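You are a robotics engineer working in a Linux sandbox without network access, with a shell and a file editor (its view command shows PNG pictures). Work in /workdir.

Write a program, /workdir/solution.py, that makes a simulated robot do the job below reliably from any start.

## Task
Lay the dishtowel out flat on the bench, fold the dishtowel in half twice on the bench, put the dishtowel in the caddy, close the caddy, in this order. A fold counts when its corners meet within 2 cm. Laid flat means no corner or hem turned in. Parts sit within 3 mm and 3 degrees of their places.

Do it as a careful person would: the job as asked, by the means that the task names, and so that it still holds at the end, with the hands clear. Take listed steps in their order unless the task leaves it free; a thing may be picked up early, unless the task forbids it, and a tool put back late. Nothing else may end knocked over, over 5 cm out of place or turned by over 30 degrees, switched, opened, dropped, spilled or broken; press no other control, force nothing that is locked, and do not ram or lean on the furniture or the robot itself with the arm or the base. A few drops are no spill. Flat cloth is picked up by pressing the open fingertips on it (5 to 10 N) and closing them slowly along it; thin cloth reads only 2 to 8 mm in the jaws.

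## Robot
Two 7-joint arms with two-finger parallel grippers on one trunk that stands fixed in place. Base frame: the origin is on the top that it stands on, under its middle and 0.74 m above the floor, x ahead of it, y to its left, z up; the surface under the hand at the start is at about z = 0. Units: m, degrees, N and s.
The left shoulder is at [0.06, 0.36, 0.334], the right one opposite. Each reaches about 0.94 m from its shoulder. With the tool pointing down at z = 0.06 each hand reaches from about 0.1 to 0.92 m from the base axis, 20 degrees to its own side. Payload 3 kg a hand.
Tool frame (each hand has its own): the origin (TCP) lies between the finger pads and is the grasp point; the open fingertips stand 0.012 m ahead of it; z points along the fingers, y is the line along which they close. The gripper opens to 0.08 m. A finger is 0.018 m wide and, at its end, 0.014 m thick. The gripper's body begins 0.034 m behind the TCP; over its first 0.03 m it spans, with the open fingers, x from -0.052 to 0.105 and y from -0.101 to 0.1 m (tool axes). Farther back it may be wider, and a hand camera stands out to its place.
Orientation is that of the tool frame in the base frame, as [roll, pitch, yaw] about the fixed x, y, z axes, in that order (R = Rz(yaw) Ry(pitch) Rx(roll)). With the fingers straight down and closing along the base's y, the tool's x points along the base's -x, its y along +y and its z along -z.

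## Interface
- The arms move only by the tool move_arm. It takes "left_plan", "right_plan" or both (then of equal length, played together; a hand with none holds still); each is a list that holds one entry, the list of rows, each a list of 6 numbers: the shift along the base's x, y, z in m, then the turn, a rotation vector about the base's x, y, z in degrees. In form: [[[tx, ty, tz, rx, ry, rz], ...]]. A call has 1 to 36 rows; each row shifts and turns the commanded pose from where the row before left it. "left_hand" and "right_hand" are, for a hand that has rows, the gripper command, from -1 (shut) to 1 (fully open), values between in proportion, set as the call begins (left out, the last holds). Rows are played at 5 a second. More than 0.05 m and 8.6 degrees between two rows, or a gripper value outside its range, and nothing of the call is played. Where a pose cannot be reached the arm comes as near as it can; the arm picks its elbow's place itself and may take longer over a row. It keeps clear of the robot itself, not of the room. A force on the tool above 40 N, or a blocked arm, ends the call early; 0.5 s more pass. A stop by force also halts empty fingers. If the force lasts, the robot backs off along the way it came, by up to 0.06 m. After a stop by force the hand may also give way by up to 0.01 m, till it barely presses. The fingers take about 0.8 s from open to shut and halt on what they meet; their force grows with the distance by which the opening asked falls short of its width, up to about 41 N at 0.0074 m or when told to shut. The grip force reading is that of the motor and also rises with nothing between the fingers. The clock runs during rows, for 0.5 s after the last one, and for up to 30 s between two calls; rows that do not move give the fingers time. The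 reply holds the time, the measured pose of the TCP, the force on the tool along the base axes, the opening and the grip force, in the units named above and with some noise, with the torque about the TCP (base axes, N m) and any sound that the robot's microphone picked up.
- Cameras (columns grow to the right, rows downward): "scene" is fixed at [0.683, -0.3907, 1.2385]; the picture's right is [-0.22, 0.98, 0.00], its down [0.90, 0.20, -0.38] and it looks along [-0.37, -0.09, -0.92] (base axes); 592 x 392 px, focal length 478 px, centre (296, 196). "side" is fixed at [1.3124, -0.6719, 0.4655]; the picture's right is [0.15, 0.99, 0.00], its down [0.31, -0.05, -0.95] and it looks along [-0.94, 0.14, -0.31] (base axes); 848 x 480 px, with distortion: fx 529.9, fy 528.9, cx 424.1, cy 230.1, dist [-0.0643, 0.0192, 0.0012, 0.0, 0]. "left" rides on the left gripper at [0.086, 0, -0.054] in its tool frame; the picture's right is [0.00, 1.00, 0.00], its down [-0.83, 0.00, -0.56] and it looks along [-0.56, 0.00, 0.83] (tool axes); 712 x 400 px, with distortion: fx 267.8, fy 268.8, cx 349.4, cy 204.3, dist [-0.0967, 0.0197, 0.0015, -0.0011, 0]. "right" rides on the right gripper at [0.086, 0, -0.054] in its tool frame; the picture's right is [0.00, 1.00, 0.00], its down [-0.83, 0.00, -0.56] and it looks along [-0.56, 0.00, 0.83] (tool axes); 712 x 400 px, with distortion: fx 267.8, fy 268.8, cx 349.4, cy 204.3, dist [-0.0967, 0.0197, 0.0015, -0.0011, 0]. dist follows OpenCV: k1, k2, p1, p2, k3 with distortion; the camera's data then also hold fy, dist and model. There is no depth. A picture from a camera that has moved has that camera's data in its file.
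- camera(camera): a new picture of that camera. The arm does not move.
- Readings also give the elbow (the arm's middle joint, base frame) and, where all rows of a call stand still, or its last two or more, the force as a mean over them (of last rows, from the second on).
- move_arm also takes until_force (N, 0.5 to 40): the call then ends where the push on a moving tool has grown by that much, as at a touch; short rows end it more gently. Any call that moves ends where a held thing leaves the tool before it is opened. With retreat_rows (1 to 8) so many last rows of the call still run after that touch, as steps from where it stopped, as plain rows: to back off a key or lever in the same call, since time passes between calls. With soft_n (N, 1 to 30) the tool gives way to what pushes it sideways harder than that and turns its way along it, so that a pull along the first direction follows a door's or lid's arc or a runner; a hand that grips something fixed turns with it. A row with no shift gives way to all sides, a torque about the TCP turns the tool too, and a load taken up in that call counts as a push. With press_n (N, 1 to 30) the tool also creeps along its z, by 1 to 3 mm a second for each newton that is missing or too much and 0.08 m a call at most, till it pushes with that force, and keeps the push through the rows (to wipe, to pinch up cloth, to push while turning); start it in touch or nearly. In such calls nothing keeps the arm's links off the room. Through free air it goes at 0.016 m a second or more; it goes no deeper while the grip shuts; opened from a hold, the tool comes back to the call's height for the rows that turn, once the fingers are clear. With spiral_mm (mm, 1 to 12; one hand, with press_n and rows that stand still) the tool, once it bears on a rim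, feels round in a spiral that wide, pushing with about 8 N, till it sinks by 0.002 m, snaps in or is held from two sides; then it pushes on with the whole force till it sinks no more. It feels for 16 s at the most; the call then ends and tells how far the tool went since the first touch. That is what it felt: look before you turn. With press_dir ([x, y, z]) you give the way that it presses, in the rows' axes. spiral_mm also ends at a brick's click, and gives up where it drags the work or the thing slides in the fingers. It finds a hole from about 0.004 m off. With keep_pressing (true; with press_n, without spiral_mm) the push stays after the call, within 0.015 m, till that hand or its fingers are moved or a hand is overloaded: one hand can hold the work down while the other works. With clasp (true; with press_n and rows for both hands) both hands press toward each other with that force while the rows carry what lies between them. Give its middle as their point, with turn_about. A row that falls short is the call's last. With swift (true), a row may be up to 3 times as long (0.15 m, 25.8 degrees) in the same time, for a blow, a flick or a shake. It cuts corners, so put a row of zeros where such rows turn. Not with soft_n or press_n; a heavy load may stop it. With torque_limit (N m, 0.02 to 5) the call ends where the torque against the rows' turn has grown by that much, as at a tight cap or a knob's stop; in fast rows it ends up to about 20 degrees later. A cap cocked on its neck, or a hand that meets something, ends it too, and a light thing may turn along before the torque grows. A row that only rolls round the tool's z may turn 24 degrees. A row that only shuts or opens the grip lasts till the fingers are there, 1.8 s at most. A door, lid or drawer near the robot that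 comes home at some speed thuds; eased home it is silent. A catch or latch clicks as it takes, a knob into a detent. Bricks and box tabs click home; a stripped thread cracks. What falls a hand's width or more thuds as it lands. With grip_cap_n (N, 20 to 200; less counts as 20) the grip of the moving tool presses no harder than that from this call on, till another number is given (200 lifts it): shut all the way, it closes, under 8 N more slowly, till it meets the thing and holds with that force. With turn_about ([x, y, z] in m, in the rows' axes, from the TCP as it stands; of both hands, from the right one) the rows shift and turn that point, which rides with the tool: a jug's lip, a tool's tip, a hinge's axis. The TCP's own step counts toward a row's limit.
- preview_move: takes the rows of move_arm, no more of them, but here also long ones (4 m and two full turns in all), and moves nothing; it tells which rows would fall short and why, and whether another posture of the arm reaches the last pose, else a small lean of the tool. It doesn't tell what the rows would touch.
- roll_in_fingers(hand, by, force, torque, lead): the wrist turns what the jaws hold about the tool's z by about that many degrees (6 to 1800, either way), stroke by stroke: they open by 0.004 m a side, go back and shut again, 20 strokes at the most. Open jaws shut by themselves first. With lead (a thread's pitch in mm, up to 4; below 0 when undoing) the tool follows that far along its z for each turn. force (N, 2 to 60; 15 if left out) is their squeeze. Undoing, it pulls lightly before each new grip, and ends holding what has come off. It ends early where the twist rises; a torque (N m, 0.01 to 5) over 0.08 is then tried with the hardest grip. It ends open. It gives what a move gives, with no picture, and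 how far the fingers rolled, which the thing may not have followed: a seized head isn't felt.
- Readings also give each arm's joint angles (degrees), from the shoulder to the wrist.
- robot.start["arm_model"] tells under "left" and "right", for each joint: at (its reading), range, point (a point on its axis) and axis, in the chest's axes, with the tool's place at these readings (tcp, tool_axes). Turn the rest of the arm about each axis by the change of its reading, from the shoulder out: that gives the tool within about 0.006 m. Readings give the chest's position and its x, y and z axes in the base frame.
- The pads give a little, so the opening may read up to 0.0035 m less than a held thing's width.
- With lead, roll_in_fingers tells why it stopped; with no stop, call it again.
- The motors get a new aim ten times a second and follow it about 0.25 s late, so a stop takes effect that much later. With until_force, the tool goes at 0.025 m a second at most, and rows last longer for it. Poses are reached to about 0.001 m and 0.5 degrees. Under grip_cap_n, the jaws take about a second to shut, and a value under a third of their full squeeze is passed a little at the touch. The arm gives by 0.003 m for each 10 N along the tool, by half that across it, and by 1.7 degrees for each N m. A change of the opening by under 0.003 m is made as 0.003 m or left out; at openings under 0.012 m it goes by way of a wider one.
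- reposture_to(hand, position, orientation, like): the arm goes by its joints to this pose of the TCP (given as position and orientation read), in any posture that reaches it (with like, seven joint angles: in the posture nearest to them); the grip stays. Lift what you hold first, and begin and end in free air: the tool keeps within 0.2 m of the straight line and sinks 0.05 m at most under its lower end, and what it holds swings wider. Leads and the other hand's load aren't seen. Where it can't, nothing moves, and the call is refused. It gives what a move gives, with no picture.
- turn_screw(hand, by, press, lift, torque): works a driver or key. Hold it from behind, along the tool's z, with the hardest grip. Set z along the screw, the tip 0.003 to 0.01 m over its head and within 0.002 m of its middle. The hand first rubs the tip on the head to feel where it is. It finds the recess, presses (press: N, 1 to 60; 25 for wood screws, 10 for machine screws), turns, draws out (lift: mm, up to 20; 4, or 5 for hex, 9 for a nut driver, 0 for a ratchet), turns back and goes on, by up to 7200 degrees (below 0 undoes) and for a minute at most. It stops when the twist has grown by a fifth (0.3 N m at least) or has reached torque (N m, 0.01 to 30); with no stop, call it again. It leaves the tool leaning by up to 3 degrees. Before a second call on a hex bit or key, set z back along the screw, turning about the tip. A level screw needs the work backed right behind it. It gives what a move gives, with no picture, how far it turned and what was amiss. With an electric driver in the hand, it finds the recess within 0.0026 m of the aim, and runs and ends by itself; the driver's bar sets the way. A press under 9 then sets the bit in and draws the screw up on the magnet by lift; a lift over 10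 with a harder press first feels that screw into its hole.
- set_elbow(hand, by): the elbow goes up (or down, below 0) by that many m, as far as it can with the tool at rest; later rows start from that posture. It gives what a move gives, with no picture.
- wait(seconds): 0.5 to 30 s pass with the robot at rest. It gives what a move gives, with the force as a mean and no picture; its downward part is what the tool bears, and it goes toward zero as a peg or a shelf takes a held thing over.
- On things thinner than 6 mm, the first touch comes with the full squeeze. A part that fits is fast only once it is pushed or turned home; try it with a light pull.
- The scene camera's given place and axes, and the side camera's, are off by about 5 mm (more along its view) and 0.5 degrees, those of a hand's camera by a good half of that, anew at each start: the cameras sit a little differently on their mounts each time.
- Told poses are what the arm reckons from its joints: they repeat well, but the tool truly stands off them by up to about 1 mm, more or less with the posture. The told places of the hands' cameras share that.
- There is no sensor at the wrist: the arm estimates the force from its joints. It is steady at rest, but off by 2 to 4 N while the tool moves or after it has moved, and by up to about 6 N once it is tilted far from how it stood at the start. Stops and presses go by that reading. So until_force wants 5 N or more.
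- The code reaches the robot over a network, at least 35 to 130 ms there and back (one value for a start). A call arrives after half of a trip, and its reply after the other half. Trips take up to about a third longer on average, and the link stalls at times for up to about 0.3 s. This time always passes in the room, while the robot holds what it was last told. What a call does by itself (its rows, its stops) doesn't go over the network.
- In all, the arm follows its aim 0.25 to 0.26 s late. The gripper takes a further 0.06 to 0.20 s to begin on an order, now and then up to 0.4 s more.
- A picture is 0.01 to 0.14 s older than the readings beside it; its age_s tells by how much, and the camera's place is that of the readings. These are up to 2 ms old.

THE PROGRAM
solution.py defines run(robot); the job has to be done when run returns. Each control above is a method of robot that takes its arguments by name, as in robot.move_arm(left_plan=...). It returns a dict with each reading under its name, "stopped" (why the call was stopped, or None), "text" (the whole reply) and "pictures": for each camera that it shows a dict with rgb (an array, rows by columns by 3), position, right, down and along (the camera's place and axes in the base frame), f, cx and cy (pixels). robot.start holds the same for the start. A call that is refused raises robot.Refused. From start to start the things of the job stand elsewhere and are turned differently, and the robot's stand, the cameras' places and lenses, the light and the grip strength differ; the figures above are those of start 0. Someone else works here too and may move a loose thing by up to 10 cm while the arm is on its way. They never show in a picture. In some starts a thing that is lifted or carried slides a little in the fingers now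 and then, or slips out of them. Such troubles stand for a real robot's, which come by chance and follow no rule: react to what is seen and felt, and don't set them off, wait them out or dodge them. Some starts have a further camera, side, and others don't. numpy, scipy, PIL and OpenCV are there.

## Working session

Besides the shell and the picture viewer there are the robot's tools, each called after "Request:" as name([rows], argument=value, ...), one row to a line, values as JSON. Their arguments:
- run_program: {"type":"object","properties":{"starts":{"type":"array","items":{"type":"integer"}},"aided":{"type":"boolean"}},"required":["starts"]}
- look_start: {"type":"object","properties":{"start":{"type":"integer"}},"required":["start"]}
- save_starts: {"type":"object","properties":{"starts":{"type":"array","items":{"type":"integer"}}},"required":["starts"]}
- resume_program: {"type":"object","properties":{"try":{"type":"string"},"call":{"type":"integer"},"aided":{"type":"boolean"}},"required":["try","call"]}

Start 0 reads:
time: 0.0
left_position: [0.5334, -0.0258, 0.3464]
left_orientation: [180.0, 0.0, -180.0]
left_contact_force: [0.0, 0.0, 0.0]
left_torque: [0.0, 0.0, 0.0]
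left_finger_gap: 0.0802
left_finger_force: 0.1
left_joint angles: [34.5, 10.3, 5.0, 103.1, -1.0, 66.6, 39.8]
left_elbow: [0.1689, 0.2759, 0.6301]
right_position: [0.0685, -0.7798, 0.3064]
right_orientation: [180.0, -0.1, 180.0]
right_contact_force: [0.0, 0.0, 0.0]
right_torque: [0.0, 0.0, 0.0]
right_finger_gap: 0.0802
right_finger_force: 0.0
right_joint angles: [-88.5, -20.4, -0.3, 144.3, -0.2, 56.1, -88.7]
right_elbow: [0.059, -0.327, 0.659]
chest position: [-0.0002, 0.0, 0.3341]
chest axes: [[1.0, 0.0, 0.0], [0.0, 1.0, 0.0], [0.0, 0.0, 1.0]]
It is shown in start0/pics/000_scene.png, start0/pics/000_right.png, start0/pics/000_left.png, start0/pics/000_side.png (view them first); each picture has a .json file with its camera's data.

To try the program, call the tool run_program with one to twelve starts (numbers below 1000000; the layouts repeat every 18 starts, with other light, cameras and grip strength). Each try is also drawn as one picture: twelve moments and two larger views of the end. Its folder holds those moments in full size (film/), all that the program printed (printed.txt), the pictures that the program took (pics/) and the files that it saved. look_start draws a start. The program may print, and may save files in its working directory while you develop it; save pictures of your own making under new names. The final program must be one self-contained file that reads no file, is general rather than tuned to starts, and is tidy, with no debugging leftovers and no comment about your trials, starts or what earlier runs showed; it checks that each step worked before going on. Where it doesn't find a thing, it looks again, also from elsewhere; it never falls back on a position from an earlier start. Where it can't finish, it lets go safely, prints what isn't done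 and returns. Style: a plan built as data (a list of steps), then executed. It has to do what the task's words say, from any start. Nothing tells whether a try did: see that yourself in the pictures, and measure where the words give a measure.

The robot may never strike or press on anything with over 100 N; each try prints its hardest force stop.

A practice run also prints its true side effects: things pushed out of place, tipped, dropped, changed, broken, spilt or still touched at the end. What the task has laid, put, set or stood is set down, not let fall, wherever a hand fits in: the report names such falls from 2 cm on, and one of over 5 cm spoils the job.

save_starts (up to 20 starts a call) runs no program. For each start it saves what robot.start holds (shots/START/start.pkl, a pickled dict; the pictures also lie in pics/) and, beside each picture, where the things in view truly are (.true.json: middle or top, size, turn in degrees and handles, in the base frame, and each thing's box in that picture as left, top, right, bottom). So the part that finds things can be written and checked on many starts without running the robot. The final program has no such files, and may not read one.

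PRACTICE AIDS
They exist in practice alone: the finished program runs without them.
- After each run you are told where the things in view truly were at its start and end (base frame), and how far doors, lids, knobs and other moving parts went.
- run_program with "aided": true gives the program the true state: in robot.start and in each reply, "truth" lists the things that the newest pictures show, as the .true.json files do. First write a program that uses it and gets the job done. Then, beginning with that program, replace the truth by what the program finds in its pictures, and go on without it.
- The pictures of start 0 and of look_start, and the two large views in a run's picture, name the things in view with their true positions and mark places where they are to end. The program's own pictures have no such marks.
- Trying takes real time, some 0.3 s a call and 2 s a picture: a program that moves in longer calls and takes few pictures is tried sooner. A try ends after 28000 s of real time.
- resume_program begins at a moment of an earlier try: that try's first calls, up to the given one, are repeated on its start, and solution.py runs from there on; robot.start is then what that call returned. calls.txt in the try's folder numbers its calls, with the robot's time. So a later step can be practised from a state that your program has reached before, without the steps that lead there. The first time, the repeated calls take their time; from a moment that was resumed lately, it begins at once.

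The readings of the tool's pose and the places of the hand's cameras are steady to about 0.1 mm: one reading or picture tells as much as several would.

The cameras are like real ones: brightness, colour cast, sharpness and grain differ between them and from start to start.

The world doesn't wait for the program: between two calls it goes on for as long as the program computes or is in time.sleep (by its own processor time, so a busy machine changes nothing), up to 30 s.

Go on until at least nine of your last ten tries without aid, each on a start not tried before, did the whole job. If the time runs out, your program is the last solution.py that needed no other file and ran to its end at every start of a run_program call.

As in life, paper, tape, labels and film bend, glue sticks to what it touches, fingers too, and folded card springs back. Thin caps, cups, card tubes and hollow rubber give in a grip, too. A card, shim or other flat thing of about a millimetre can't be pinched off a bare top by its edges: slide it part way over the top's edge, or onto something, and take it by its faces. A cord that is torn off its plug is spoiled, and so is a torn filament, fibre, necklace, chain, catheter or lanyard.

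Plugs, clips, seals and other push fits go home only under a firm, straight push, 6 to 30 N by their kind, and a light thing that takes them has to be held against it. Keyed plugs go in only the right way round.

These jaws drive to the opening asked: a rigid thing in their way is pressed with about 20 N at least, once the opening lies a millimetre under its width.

```bash
cd /workdir; ls -laR . | head -50; for f in start0/pics/*.json; do echo $f; cat $f; echo; done; nproc; free -g; python3 -V; pip list 2>/dev/null
```

```text
.:
total 16
drwxr-xr-x  4 agent agent 4096 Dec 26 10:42 .
drwxr-xr-x 22 root  root  4096 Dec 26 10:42 ..
drwxr-xr-x  2 agent agent 4096 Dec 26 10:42 pics
drwxr-xr-x  3 agent agent 4096 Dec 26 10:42 start0

./pics:
total 8
drwxr-xr-x 2 agent agent 4096 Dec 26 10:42 .
drwxr-xr-x 4 agent agent 4096 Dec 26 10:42 ..

./start0:
total 12
drwxr-xr-x 3 agent agent 4096 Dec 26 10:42 .
drwxr-xr-x 4 agent agent 4096 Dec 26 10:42 ..
drwxr-xr-x 2 agent agent 4096 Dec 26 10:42 pics

./start0/pics:
total 1388
drwxr-xr-x 2 agent agent   4096 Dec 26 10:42 .
drwxr-xr-x 3 agent agent   4096 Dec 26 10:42 ..
-rw-r--r-- 1 agent agent    277 Jan  1  1970 000_left.json
-rw-r--r-- 1 agent agent 308658 Jan  1  1970 000_left.png
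-rw-r--r-- 1 agent agent    275 Jan  1  1970 000_right.json
-rw-r--r-- 1 agent agent 330526 Jan  1  1970 000_right.png
-rw-r--r-- 1 agent agent    196 Jan  1  1970 000_scene.json
-rw-r--r-- 1 agent agent 291267 Jan  1  1970 000_scene.png
-rw-r--r-- 1 agent agent    273 Jan  1  1970 000_side.json
-rw-r--r-- 1 agent agent 455710 Jan  1  1970 000_side.png
start0/pics/000_left.json
{"position": [0.4471, -0.0252, 0.4013], "right": [-0.0001, 1.0, -0.0002], "down": [0.8264, 0.0002, 0.5631], "along": [0.5631, -0.0001, -0.8264], "f": 267.8, "cx": 349.4, "cy": 204.3, "fy": 268.8, "dist": [-0.0967, 0.0197, 0.0015, -0.0011, 0], "model": "radial", "age_s": 0.029}
start0/pics/000_right.json
{"position": [-0.0176, -0.7803, 0.3608], "right": [-0.0007, 1.0, -0.0002], "down": [0.827, 0.0007, 0.5623], "along": [0.5623, 0.0001, -0.827], "f": 267.8, "cx": 349.4, "cy": 204.3, "fy": 268.8, "dist": [-0.0967, 0.0197, 0.0015, -0.0011, 0], "model": "radial", "age_s": 0.033}
start0/pics/000_scene.json
{"position": [0.683, -0.3907, 1.2385], "right": [-0.222, 0.9751, 0.0], "down": [0.9006, 0.205, -0.3832], "along": [-0.3736, -0.0851, -0.9237], "f": 478.1, "cx": 296.0, "cy": 196.0, "age_s": 0.052}
start0/pics/000_side.json
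{"position": [1.3124, -0.6719, 0.4655], "right": [0.1462, 0.9893, 0.0], "down": [0.3093, -0.0457, -0.9499], "along": [-0.9397, 0.1389, -0.3126], "f": 529.9, "cx": 424.1, "cy": 230.1, "fy": 528.9, "dist": [-0.0643, 0.0192, 0.0012, 0.0, 0], "model": "radial", "age_s": 0.101}
2
               total        used        free      shared  buff/cache   available
Mem:               3           0           3           0           0           3
Swap:              0           0           0
Python 3.13.15
```

View /workdir/start0/pics/000_scene.png

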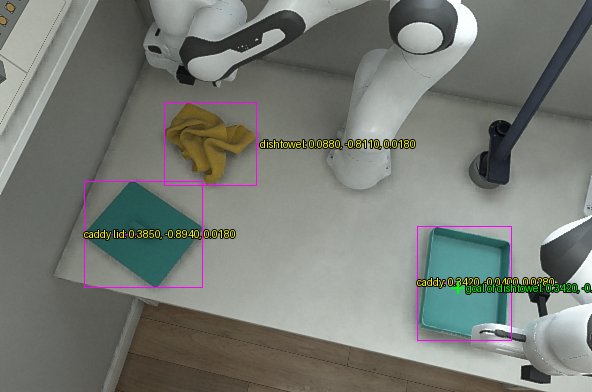

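View /workdir/start0/pics/000_side.png

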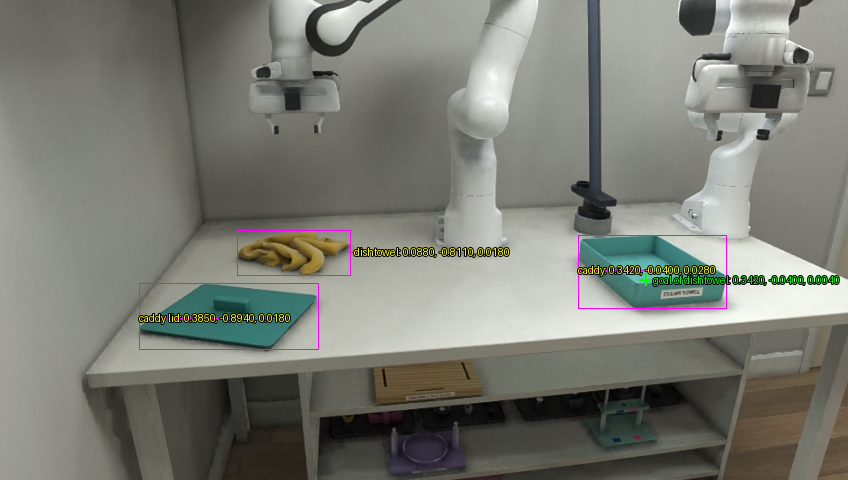

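View /workdir/start0/pics/000_left.png

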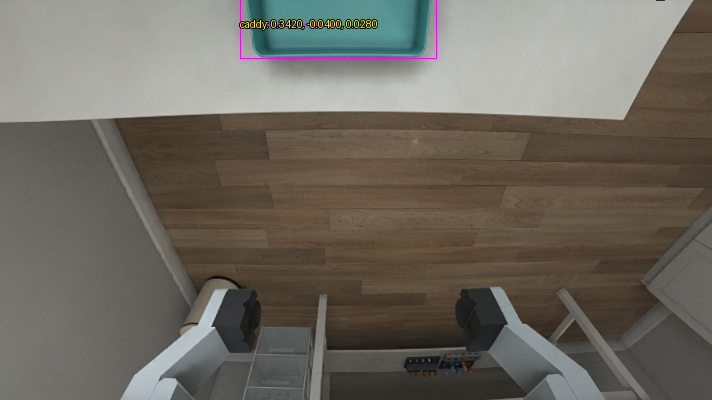

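View /workdir/start0/pics/000_right.png

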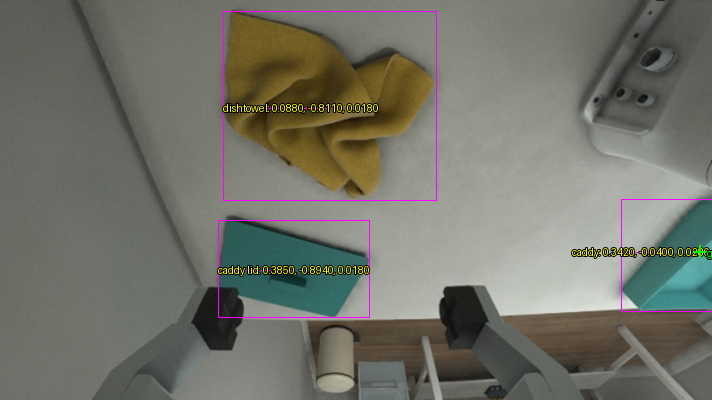

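Request:
save_starts(starts=[0,1,2,3,4,5,6,7,8,9,10,11,12,13,14,15,16,17])

```text
shots/0: start.pkl, pics/000_scene.true.json, pics/000_right.true.json, pics/000_left.true.json, pics/000_side.true.json
shots/1: start.pkl, pics/000_scene.true.json, pics/000_right.true.json, pics/000_left.true.json, pics/000_side.true.json
shots/2: start.pkl, pics/000_scene.true.json, pics/000_right.true.json, pics/000_left.true.json, pics/000_side.true.json
shots/3: start.pkl, pics/000_scene.true.json, pics/000_right.true.json, pics/000_left.true.json, pics/000_side.true.json
shots/4: start.pkl, pics/000_scene.true.json, pics/000_right.true.json, pics/000_left.true.json, pics/000_side.true.json
shots/5: start.pkl, pics/000_scene.true.json, pics/000_right.true.json, pics/000_left.true.json, pics/000_side.true.json
shots/6: start.pkl, pics/000_scene.true.json, pics/000_right.true.json, pics/000_left.true.json, pics/000_side.true.json
shots/7: start.pkl, pics/000_scene.true.json, pics/000_right.true.json, pics/000_left.true.json, pics/000_side.true.json
shots/8: start.pkl, pics/000_scene.true.json, pics/000_right.true.json, pics/000_left.true.json, pics/000_side.true.json
shots/9: start.pkl, pics/000_scene.true.json, pics/000_right.true.json, pics/000_left.true.json, pics/000_side.true.json
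shots/10: start.pkl, pics/000_scene.true.json, pics/000_right.true.json, pics/000_left.true.json, pics/000_side.true.json
shots/11: start.pkl, pics/000_scene.true.json, pics/000_right.true.json, pics/000_left.true.json, pics/000_side.true.json
shots/12: start.pkl, pics/000_scene.true.json, pics/000_right.true.json, pics/000_left.true.json, pics/000_side.true.json
shots/13: start.pkl, pics/000_scene.true.json, pics/000_right.true.json, pics/000_left.true.json, pics/000_side.true.json
shots/14: start.pkl, pics/000_scene.true.json, pics/000_right.true.json, pics/000_left.true.json, pics/000_side.true.json
shots/15: start.pkl, pics/000_scene.true.json, pics/000_right.true.json, pics/000_left.true.json, pics/000_side.true.json
shots/16: start.pkl, pics/000_scene.true.json, pics/000_right.true.json, pics/000_left.true.json, pics/000_side.true.json
shots/17: start.pkl, pics/000_scene.true.json, pics/000_right.true.json, pics/000_left.true.json, pics/000_side.true.json
```

```bash
cd /workdir; ls shots/0 shots/0/pics; for f in shots/0/pics/*.true.json; do echo $f; cat $f; echo; done; python3 -c "
import pickle
s=pickle.load(open('shots/0/start.pkl','rb'))
for k,v in s.items():
    if k=='pictures':
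        for c,p in v.items(): print(c,{a:(b.shape if a=='rgb' else b) for a,b in p.items()})
    else: print(k,':',v)
import numpy,scipy,cv2,PIL
print(numpy.__version__,scipy.__version__,cv2.__version__,PIL.__version__)
"; python3 -c "import matplotlib" ; python3 -c "import mujoco"; python3 -c "import numba"; python3 -c "import skimage"; which gcc g++ cc
```

```text
shots/0:
pics
start.pkl

shots/0/pics:
000_left.json
000_left.png
000_left.true.json
000_right.json
000_right.png
000_right.true.json
000_scene.json
000_scene.png
000_scene.true.json
000_side.json
000_side.png
000_side.true.json
shots/0/pics/000_left.true.json
{"time_s": 0.0, "things": [{"name": "dishtowel", "centre": [0.088, -0.811, 0.018], "corners": [[0.211, -0.769, 0.003], [0.038, -0.671, 0.004], [-0.042, -0.906, 0.004], [0.084, -0.935, 0.007]], "top_z": 0.053, "own_corners": [[0.085, -0.896, 0.003], [0.211, -0.769, 0.003], [0.028, -0.698, 0.003], [-0.042, -0.906, 0.004]], "lies_open": 0.32}, {"name": "bench", "top": [0.152, -0.335, 0.0], "size": [1.49, 0.78], "yaw": 90.0}, {"name": "towel box", "top": [0.342, -0.04, 0.004], "size": [0.194, 0.254], "yaw": 90.0}, {"name": "caddy lid", "centre": [0.385, -0.894, 0.018], "size": [0.2, 0.26, 0.036], "yaw": 159.0, "tilt": 0, "foot_top_z": [0.0, 0.036]}, {"name": "caddy", "centre": [0.342, -0.04, 0.028], "size": [0.2, 0.26, 0.055], "yaw": 90.0, "tilt": 0, "foot_top_z": [0.0, 0.055], "box": [240, -13, 436, 58]}]}
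shots/0/pics/000_right.true.json
{"time_s": 0.0, "things": [{"name": "dishtowel", "centre": [0.088, -0.811, 0.018], "corners": [[0.211, -0.769, 0.003], [0.038, -0.671, 0.004], [-0.042, -0.906, 0.004], [0.084, -0.935, 0.007]], "top_z": 0.053, "own_corners": [[0.085, -0.896, 0.003], [0.211, -0.769, 0.003], [0.028, -0.698, 0.003], [-0.042, -0.906, 0.004]], "lies_open": 0.32, "box": [223, 11, 436, 200]}, {"name": "bench", "top": [0.152, -0.335, 0.0], "size": [1.49, 0.78], "yaw": 90.0}, {"name": "towel box", "top": [0.342, -0.04, 0.004], "size": [0.194, 0.254], "yaw": 90.0}, {"name": "caddy lid", "centre": [0.385, -0.894, 0.018], "size": [0.2, 0.26, 0.036], "yaw": 159.0, "tilt": 0, "foot_top_z": [0.0, 0.036], "box": [218, 220, 369, 317]}, {"name": "caddy", "centre": [0.342, -0.04, 0.028], "size": [0.2, 0.26, 0.055], "yaw": 90.0, "tilt": 0, "foot_top_z": [0.0, 0.055], "box": [621, 199, 716, 311]}]}
shots/0/pics/000_scene.true.json
{"time_s": 0.0, "things": [{"name": "dishtowel", "centre": [0.088, -0.811, 0.018], "corners": [[0.211, -0.769, 0.003], [0.038, -0.671, 0.004], [-0.042, -0.906, 0.004], [0.084, -0.935, 0.007]], "top_z": 0.053, "own_corners": [[0.085, -0.896, 0.003], [0.211, -0.769, 0.003], [0.028, -0.698, 0.003], [-0.042, -0.906, 0.004]], "lies_open": 0.32, "box": [164, 102, 256, 185]}, {"name": "bench", "top": [0.152, -0.335, 0.0], "size": [1.49, 0.78], "yaw": 90.0}, {"name": "towel box", "top": [0.342, -0.04, 0.004], "size": [0.194, 0.254], "yaw": 90.0}, {"name": "caddy lid", "centre": [0.385, -0.894, 0.018], "size": [0.2, 0.26, 0.036], "yaw": 159.0, "tilt": 0, "foot_top_z": [0.0, 0.036], "box": [84, 181, 202, 287]}, {"name": "caddy", "centre": [0.342, -0.04, 0.028], "size": [0.2, 0.26, 0.055], "yaw": 90.0, "tilt": 0, "foot_top_z": [0.0, 0.055], "box": [417, 226, 511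, 340]}]}
shots/0/pics/000_side.true.json
{"time_s": 0.0, "things": [{"name": "dishtowel", "centre": [0.088, -0.811, 0.018], "corners": [[0.211, -0.769, 0.003], [0.038, -0.671, 0.004], [-0.042, -0.906, 0.004], [0.084, -0.935, 0.007]], "top_z": 0.053, "own_corners": [[0.085, -0.896, 0.003], [0.211, -0.769, 0.003], [0.028, -0.698, 0.003], [-0.042, -0.906, 0.004]], "lies_open": 0.32, "box": [237, 230, 350, 275]}, {"name": "bench", "top": [0.152, -0.335, 0.0], "size": [1.49, 0.78], "yaw": 90.0}, {"name": "towel box", "top": [0.342, -0.04, 0.004], "size": [0.194, 0.254], "yaw": 90.0}, {"name": "caddy lid", "centre": [0.385, -0.894, 0.018], "size": [0.2, 0.26, 0.036], "yaw": 159.0, "tilt": 0, "foot_top_z": [0.0, 0.036], "box": [139, 283, 318, 349]}, {"name": "caddy", "centre": [0.342, -0.04, 0.028], "size": [0.2, 0.26, 0.055], "yaw": 90.0, "tilt": 0, "foot_top_z": [0.0, 0.055], "box": [578, 235, 726, 308]}]}
stopped : None
text : time: 0.0
left_position: [0.5334, -0.0258, 0.3464]
left_orientation: [180.0, 0.0, -180.0]
left_contact_force: [0.0, 0.0, 0.0]
left_torque: [0.0, 0.0, 0.0]
left_finger_gap: 0.0802
left_finger_force: 0.1
left_joint angles: [34.5, 10.3, 5.0, 103.1, -1.0, 66.6, 39.8]
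left_elbow: [0.1689, 0.2759, 0.6301]
right_position: [0.0685, -0.7798, 0.3064]
right_orientation: [180.0, -0.1, 180.0]
right_contact_force: [0.0, 0.0, 0.0]
right_torque: [0.0, 0.0, 0.0]
right_finger_gap: 0.0802
right_finger_force: 0.0
right_joint angles: [-88.5, -20.4, -0.3, 144.3, -0.2, 56.1, -88.7]
right_elbow: [0.059, -0.327, 0.659]
chest position: [-0.0002, 0.0, 0.3341]
chest axes: [[1.0, 0.0, 0.0], [0.0, 1.0, 0.0], [0.0, 0.0, 1.0]]
time : 0.0
left_position : [0.5334, -0.0258, 0.3464]
left_orientation : [180.0, 0.0, -180.0]
left_contact_force : [0.0, 0.0, 0.0]
left_torque : [0.0, 0.0, 0.0]
left_finger_gap : 0.0802
left_finger_force : 0.1
left_joint angles : [34.5, 10.3, 5.0, 103.1, -1.0, 66.6, 39.8]
left_elbow : [0.1689, 0.2759, 0.6301]
right_position : [0.0685, -0.7798, 0.3064]
right_orientation : [180.0, -0.1, 180.0]
right_contact_force : [0.0, 0.0, 0.0]
right_torque : [0.0, 0.0, 0.0]
right_finger_gap : 0.0802
right_finger_force : 0.0
right_joint angles : [-88.5, -20.4, -0.3, 144.3, -0.2, 56.1, -88.7]
right_elbow : [0.059, -0.327, 0.659]
chest position : [-0.0002, 0.0, 0.3341]
chest axes : [[1.0, 0.0, 0.0], [0.0, 1.0, 0.0], [0.0, 0.0, 1.0]]
scene {'position': array([ 0.683 , -0.3907,  1.2385]), 'right': array([-0.222 ,  0.9751,  0.    ]), 'down': array([ 0.9006,  0.205 , -0.3832]), 'along': array([-0.3736, -0.0851, -0.9237]), 'f': 478.1, 'cx': 296.0, 'cy': 196.0, 'age_s': 0.052, 'rgb': (392, 592, 3)}
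right {'position': array([-0.0176, -0.7803,  0.3608]), 'right': array([-7.e-04,  1.e+00, -2.e-04]), 'down': array([8.270e-01, 7.000e-04, 5.623e-01]), 'along': array([ 5.623e-01,  1.000e-04, -8.270e-01]), 'f': 267.8, 'cx': 349.4, 'cy': 204.3, 'fy': 268.8, 'dist': array([-0.0967,  0.0197,  0.0015, -0.0011,  0.    ]), 'model': 'radial', 'age_s': 0.033, 'rgb': (400, 712, 3)}
left {'position': array([ 0.4471, -0.0252,  0.4013]), 'right': array([-1.e-04,  1.e+00, -2.e-04]), 'down': array([8.264e-01, 2.000e-04, 5.631e-01]), 'along': array([ 5.631e-01, -1.000e-04, -8.264e-01]), 'f': 267.8, 'cx': 349.4, 'cy': 204.3, 'fy': 268.8, 'dist': array([-0.0967,  0.0197,  0.0015, -0.0011,  0.    ]), 'model': 'radial', 'age_s': 0.029, 'rgb': (400, 712, 3)}
side {'position': array([ 1.3124, -0.6719,  0.4655]), 'right': array([0.1462, 0.9893, 0.    ]), 'down': array([ 0.3093, -0.0457, -0.9499]), 'along': array([-0.9397,  0.1389, -0.3126]), 'f': 529.9, 'cx': 424.1, 'cy': 230.1, 'fy': 528.9, 'dist': array([-0.0643,  0.0192,  0.0012,  0.    ,  0.    ]), 'model': 'radial', 'age_s': 0.101, 'rgb': (480, 848, 3)}
arm_model : {'left': {'at': [34.51, 10.32, 5.02, 103.11, -0.99, 66.59, 39.83], 'range': [[-164.0, 164.0], [-99.0, 99.0], [-164.0, 164.0], [6.0, 174.0], [-164.0, 164.0], [-33.0, 179.0], [-209.0, 119.0]], 'point': [[0.06, 0.36, 0.0], [0.06, 0.36, 0.0], [0.1067, 0.3279, 0.3109], [0.1692, 0.2762, 0.2962], [0.4658, 0.0305, 0.2194], [0.4658, 0.0305, 0.2194], [0.5334, -0.0259, 0.1124]], 'axis': [[0.0, 0.0, -1.0], [0.5666, 0.824, 0.0], [-0.1477, 0.1015, -0.9838], [0.6354, 0.772, -0.0157], [-0.7047, 0.588, 0.3971], [0.6407, 0.7678, 0.0001], [-0.0003, 0.0001, 1.0]], 'slides': [False, False, False, False, False, False, False], 'tcp': [0.5335, -0.026, 0.0124], 'tool_axes': [[-1.0, 0.0002, -0.0003], [0.0002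, 1.0, -0.0001], [0.0003, -0.0001, -1.0]]}, 'right': {'at': [-88.49, -20.42, -0.31, 144.28, -0.19, 56.12, -88.7], 'range': [[-164.0, 164.0], [-99.0, 99.0], [-164.0, 164.0], [6.0, 174.0], [-164.0, 164.0], [-33.0, 179.0], [-209.0, 119.0]], 'point': [[0.06, -0.36, 0.0], [0.06, -0.36, 0.0], [0.0571, -0.2498, 0.2962], [0.0587, -0.3271, 0.325], [0.0668, -0.6918, 0.1795], [0.0668, -0.6918, 0.1795], [0.0687, -0.7798, 0.0725]], 'axis': [[0.0, 0.0, 1.0], [0.9997, 0.0264, 0.0], [-0.0092, 0.3487, 0.9372], [0.9998, 0.0214, 0.0019], [0.0188, -0.8301, -0.5573], [0.9997, 0.0233, -0.001], [-0.001, -0.0002, -1.0]], 'slides': [False, False, False, False, False, False, False], 'tcp': [0.0686, -0.7799, -0.0275], 'tool_axes': [[-1.0, -0.0006, 0.001], [-0.0006, 1.0, -0.0002], [-0.001, -0.0002, -1.0]]}}
2.3.5 1.16.1 4.12.0 12.3.0Traceback (most recent call last):
  File "<string>", line 1, in <module>
    import matplotlib
ModuleNotFoundError: No module named 'matplotlib'
Traceback (most recent call last):
  File "<string>", line 1, in <module>
    import numba
ModuleNotFoundError: No module named 'numba'
Traceback (most recent call last):
  File "<string>", line 1, in <module>
    import skimage
ModuleNotFoundError: No module named 'skimage'
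which: no gcc in (/usr/local/sbin:/usr/local/bin:/usr/sbin:/usr/bin:/sbin:/bin)
which: no g++ in (/usr/local/sbin:/usr/local/bin:/usr/sbin:/usr/bin:/sbin:/bin)
which: no cc in (/usr/local/sbin:/usr/local/bin:/usr/sbin:/usr/bin:/sbin:/bin)
```

```bash
cd /workdir; cat > mont.py <<'E'
import sys,cv2,numpy as np
def mont(ims,cols,w=None,labels=None):
    if w: ims=[cv2.resize(i,(w,int(i.shape[0]*w/i.shape[1])),interpolation=cv2.INTER_AREA if w<i.shape[1] else cv2.INTER_CUBIC) for i in ims]
    H=max(i.shape[0] for i in ims);W=max(i.shape[1] for i in ims)
    rows=(len(ims)+cols-1)//cols
    out=np.zeros((rows*H,cols*W,3),np.uint8)
    for k,i in enumerate(ims):
        r,c=divmod(k,cols)
        out[r*H:r*H+i.shape[0],c*W:c*W+i.shape[1]]=i
        if labels: cv2.putText(out,str(labels[k]),(c*W+4,r*H+16),0,0.5,(0,0,255),1,cv2.LINE_AA)
    return out
if __name__=='__main__':
    out,cols,w=sys.argv[1],int(sys.argv[2]),int(sys.argv[3])
    fs=sys.argv[4:]
    cv2.imwrite(out,mont([cv2.imread(f) for f in fs],cols,w,[f[-28:] for f in fs]))
E
python3 -c "
import pickle,cv2,json
from mont import mont
S=[pickle.load(open(f'shots/{i}/start.pkl','rb')) for i in range(18)]
cv2.imwrite('m1.png',mont([s['pictures']['scene']['rgb'][:,:,::-1] for s in S[:9]],3,592,range(9)))
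cv2.imwrite('m2.png',mont([s['pictures']['scene']['rgb'][:,:,::-1] for s in S[9:]],3,592,range(9,18)))
for i,s in enumerate(S):
    print(i,list(s['pictures']),s['left_position'],s['right_position'],s['chest position'],s['pictures']['scene']['position'],s['pictures']['scene']['rgb'].shape,s['pictures']['right']['rgb'].shape)
"
```

```text
0 ['scene', 'right', 'left', 'side'] [0.5334, -0.0258, 0.3464] [0.0685, -0.7798, 0.3064] [-0.0002, 0.0, 0.3341] [ 0.683  -0.3907  1.2385] (392, 592, 3) (400, 712, 3)
1 ['scene', 'right', 'left', 'side'] [0.4847, -0.0254, 0.3442] [0.3462, -0.4033, 0.3132] [0.0, 0.0, 0.3341] [-0.0284 -0.4496  1.1822] (392, 592, 3) (400, 712, 3)
2 ['scene', 'right', 'left', 'side'] [0.662, -0.0037, 0.2486] [0.4141, -0.5473, 0.3078] [-0.0, -0.0001, 0.334] [ 0.2318 -0.5302  1.1896] (392, 592, 3) (400, 712, 3)
3 ['scene', 'right', 'left', 'side'] [0.5921, -0.0061, 0.289] [0.3749, -0.5269, 0.3218] [-0.0, -0.0, 0.3341] [ 0.0552 -0.4422  1.2293] (392, 592, 3) (400, 712, 3)
4 ['scene', 'right', 'left', 'side'] [0.5574, -0.0533, 0.2828] [0.3684, -0.5615, 0.3101] [0.0002, 0.0001, 0.3339] [ 0.6086 -0.6189  1.188 ] (392, 592, 3) (400, 712, 3)
5 ['scene', 'right', 'left', 'side'] [0.5287, -0.0756, 0.3529] [0.069, -0.7799, 0.3347] [-0.0002, 0.0001, 0.3341] [ 0.4482 -0.3883  1.241 ] (392, 592, 3) (400, 712, 3)
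6 ['scene', 'right', 'left', 'side'] [0.5277, -0.086, 0.2959] [0.0687, -0.7799, 0.3385] [0.0001, -0.0001, 0.3342] [ 0.3147 -0.2887  1.3039] (392, 592, 3) (400, 712, 3)
7 ['scene', 'right', 'left', 'side'] [0.5631, -0.0333, 0.3183] [0.3802, -0.5539, 0.3017] [-0.0, 0.0, 0.3339] [ 0.2405 -0.597   1.1924] (392, 592, 3) (400, 712, 3)
8 ['scene', 'right', 'left', 'side'] [0.5988, -0.008, 0.3023] [0.0687, -0.7798, 0.3142] [0.0001, 0.0, 0.334] [ 0.6385 -0.4241  1.1828] (392, 592, 3) (400, 712, 3)
9 ['scene', 'right', 'left', 'side'] [0.5571, -0.0538, 0.3242] [0.3845, -0.5306, 0.3118] [-0.0001, 0.0001, 0.3339] [ 0.0027 -0.4225  1.2792] (392, 592, 3) (400, 712, 3)
10 ['scene', 'right', 'left', 'side'] [0.4795, -0.0752, 0.245] [0.3538, -0.5191, 0.2864] [0.0002, 0.0, 0.3339] [-0.1049 -0.4505  1.1783] (392, 592, 3) (400, 712, 3)
11 ['scene', 'right', 'left', 'side'] [0.5138, -0.0486, 0.3347] [0.3556, -0.5329, 0.3003] [0.0002, 0.0001, 0.3341] [-0.0468 -0.3686  1.2806] (392, 592, 3) (400, 712, 3)
12 ['scene', 'right', 'left', 'side'] [0.5921, -0.0084, 0.2756] [0.4352, -0.4924, 0.3429] [0.0, 0.0001, 0.3339] [ 0.6676 -0.5315  1.4979] (392, 592, 3) (400, 712, 3)
13 ['scene', 'right', 'left', 'side'] [0.5796, -0.0742, 0.3384] [0.0692, -0.78, 0.3043] [-0.0002, 0.0001, 0.3341] [ 0.5762 -0.5276  1.1688] (392, 592, 3) (400, 712, 3)
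14 ['scene', 'right', 'left', 'side'] [0.5468, -0.0767, 0.3546] [0.0687, -0.7797, 0.2571] [0.0, 0.0001, 0.3341] [ 0.5097 -0.4926  1.2265] (392, 592, 3) (400, 712, 3)
15 ['scene', 'right', 'left', 'side'] [0.4847, -0.0145, 0.349] [0.0686, -0.7797, 0.3272] [-0.0, -0.0001, 0.334] [ 0.3358 -0.4612  1.2308] (392, 592, 3) (400, 712, 3)
16 ['scene', 'right', 'left', 'side'] [0.5774, -0.0998, 0.2508] [0.0687, -0.7798, 0.2735] [0.0002, -0.0002, 0.3341] [ 0.4964 -0.5957  1.1672] (392, 592, 3) (400, 712, 3)
17 ['scene', 'right', 'left', 'side'] [0.5493, -0.1098, 0.2979] [0.0691, -0.7798, 0.2937] [0.0002, -0.0001, 0.3339] [ 0.5354 -0.6889  1.2099] (392, 592, 3) (400, 712, 3)
```

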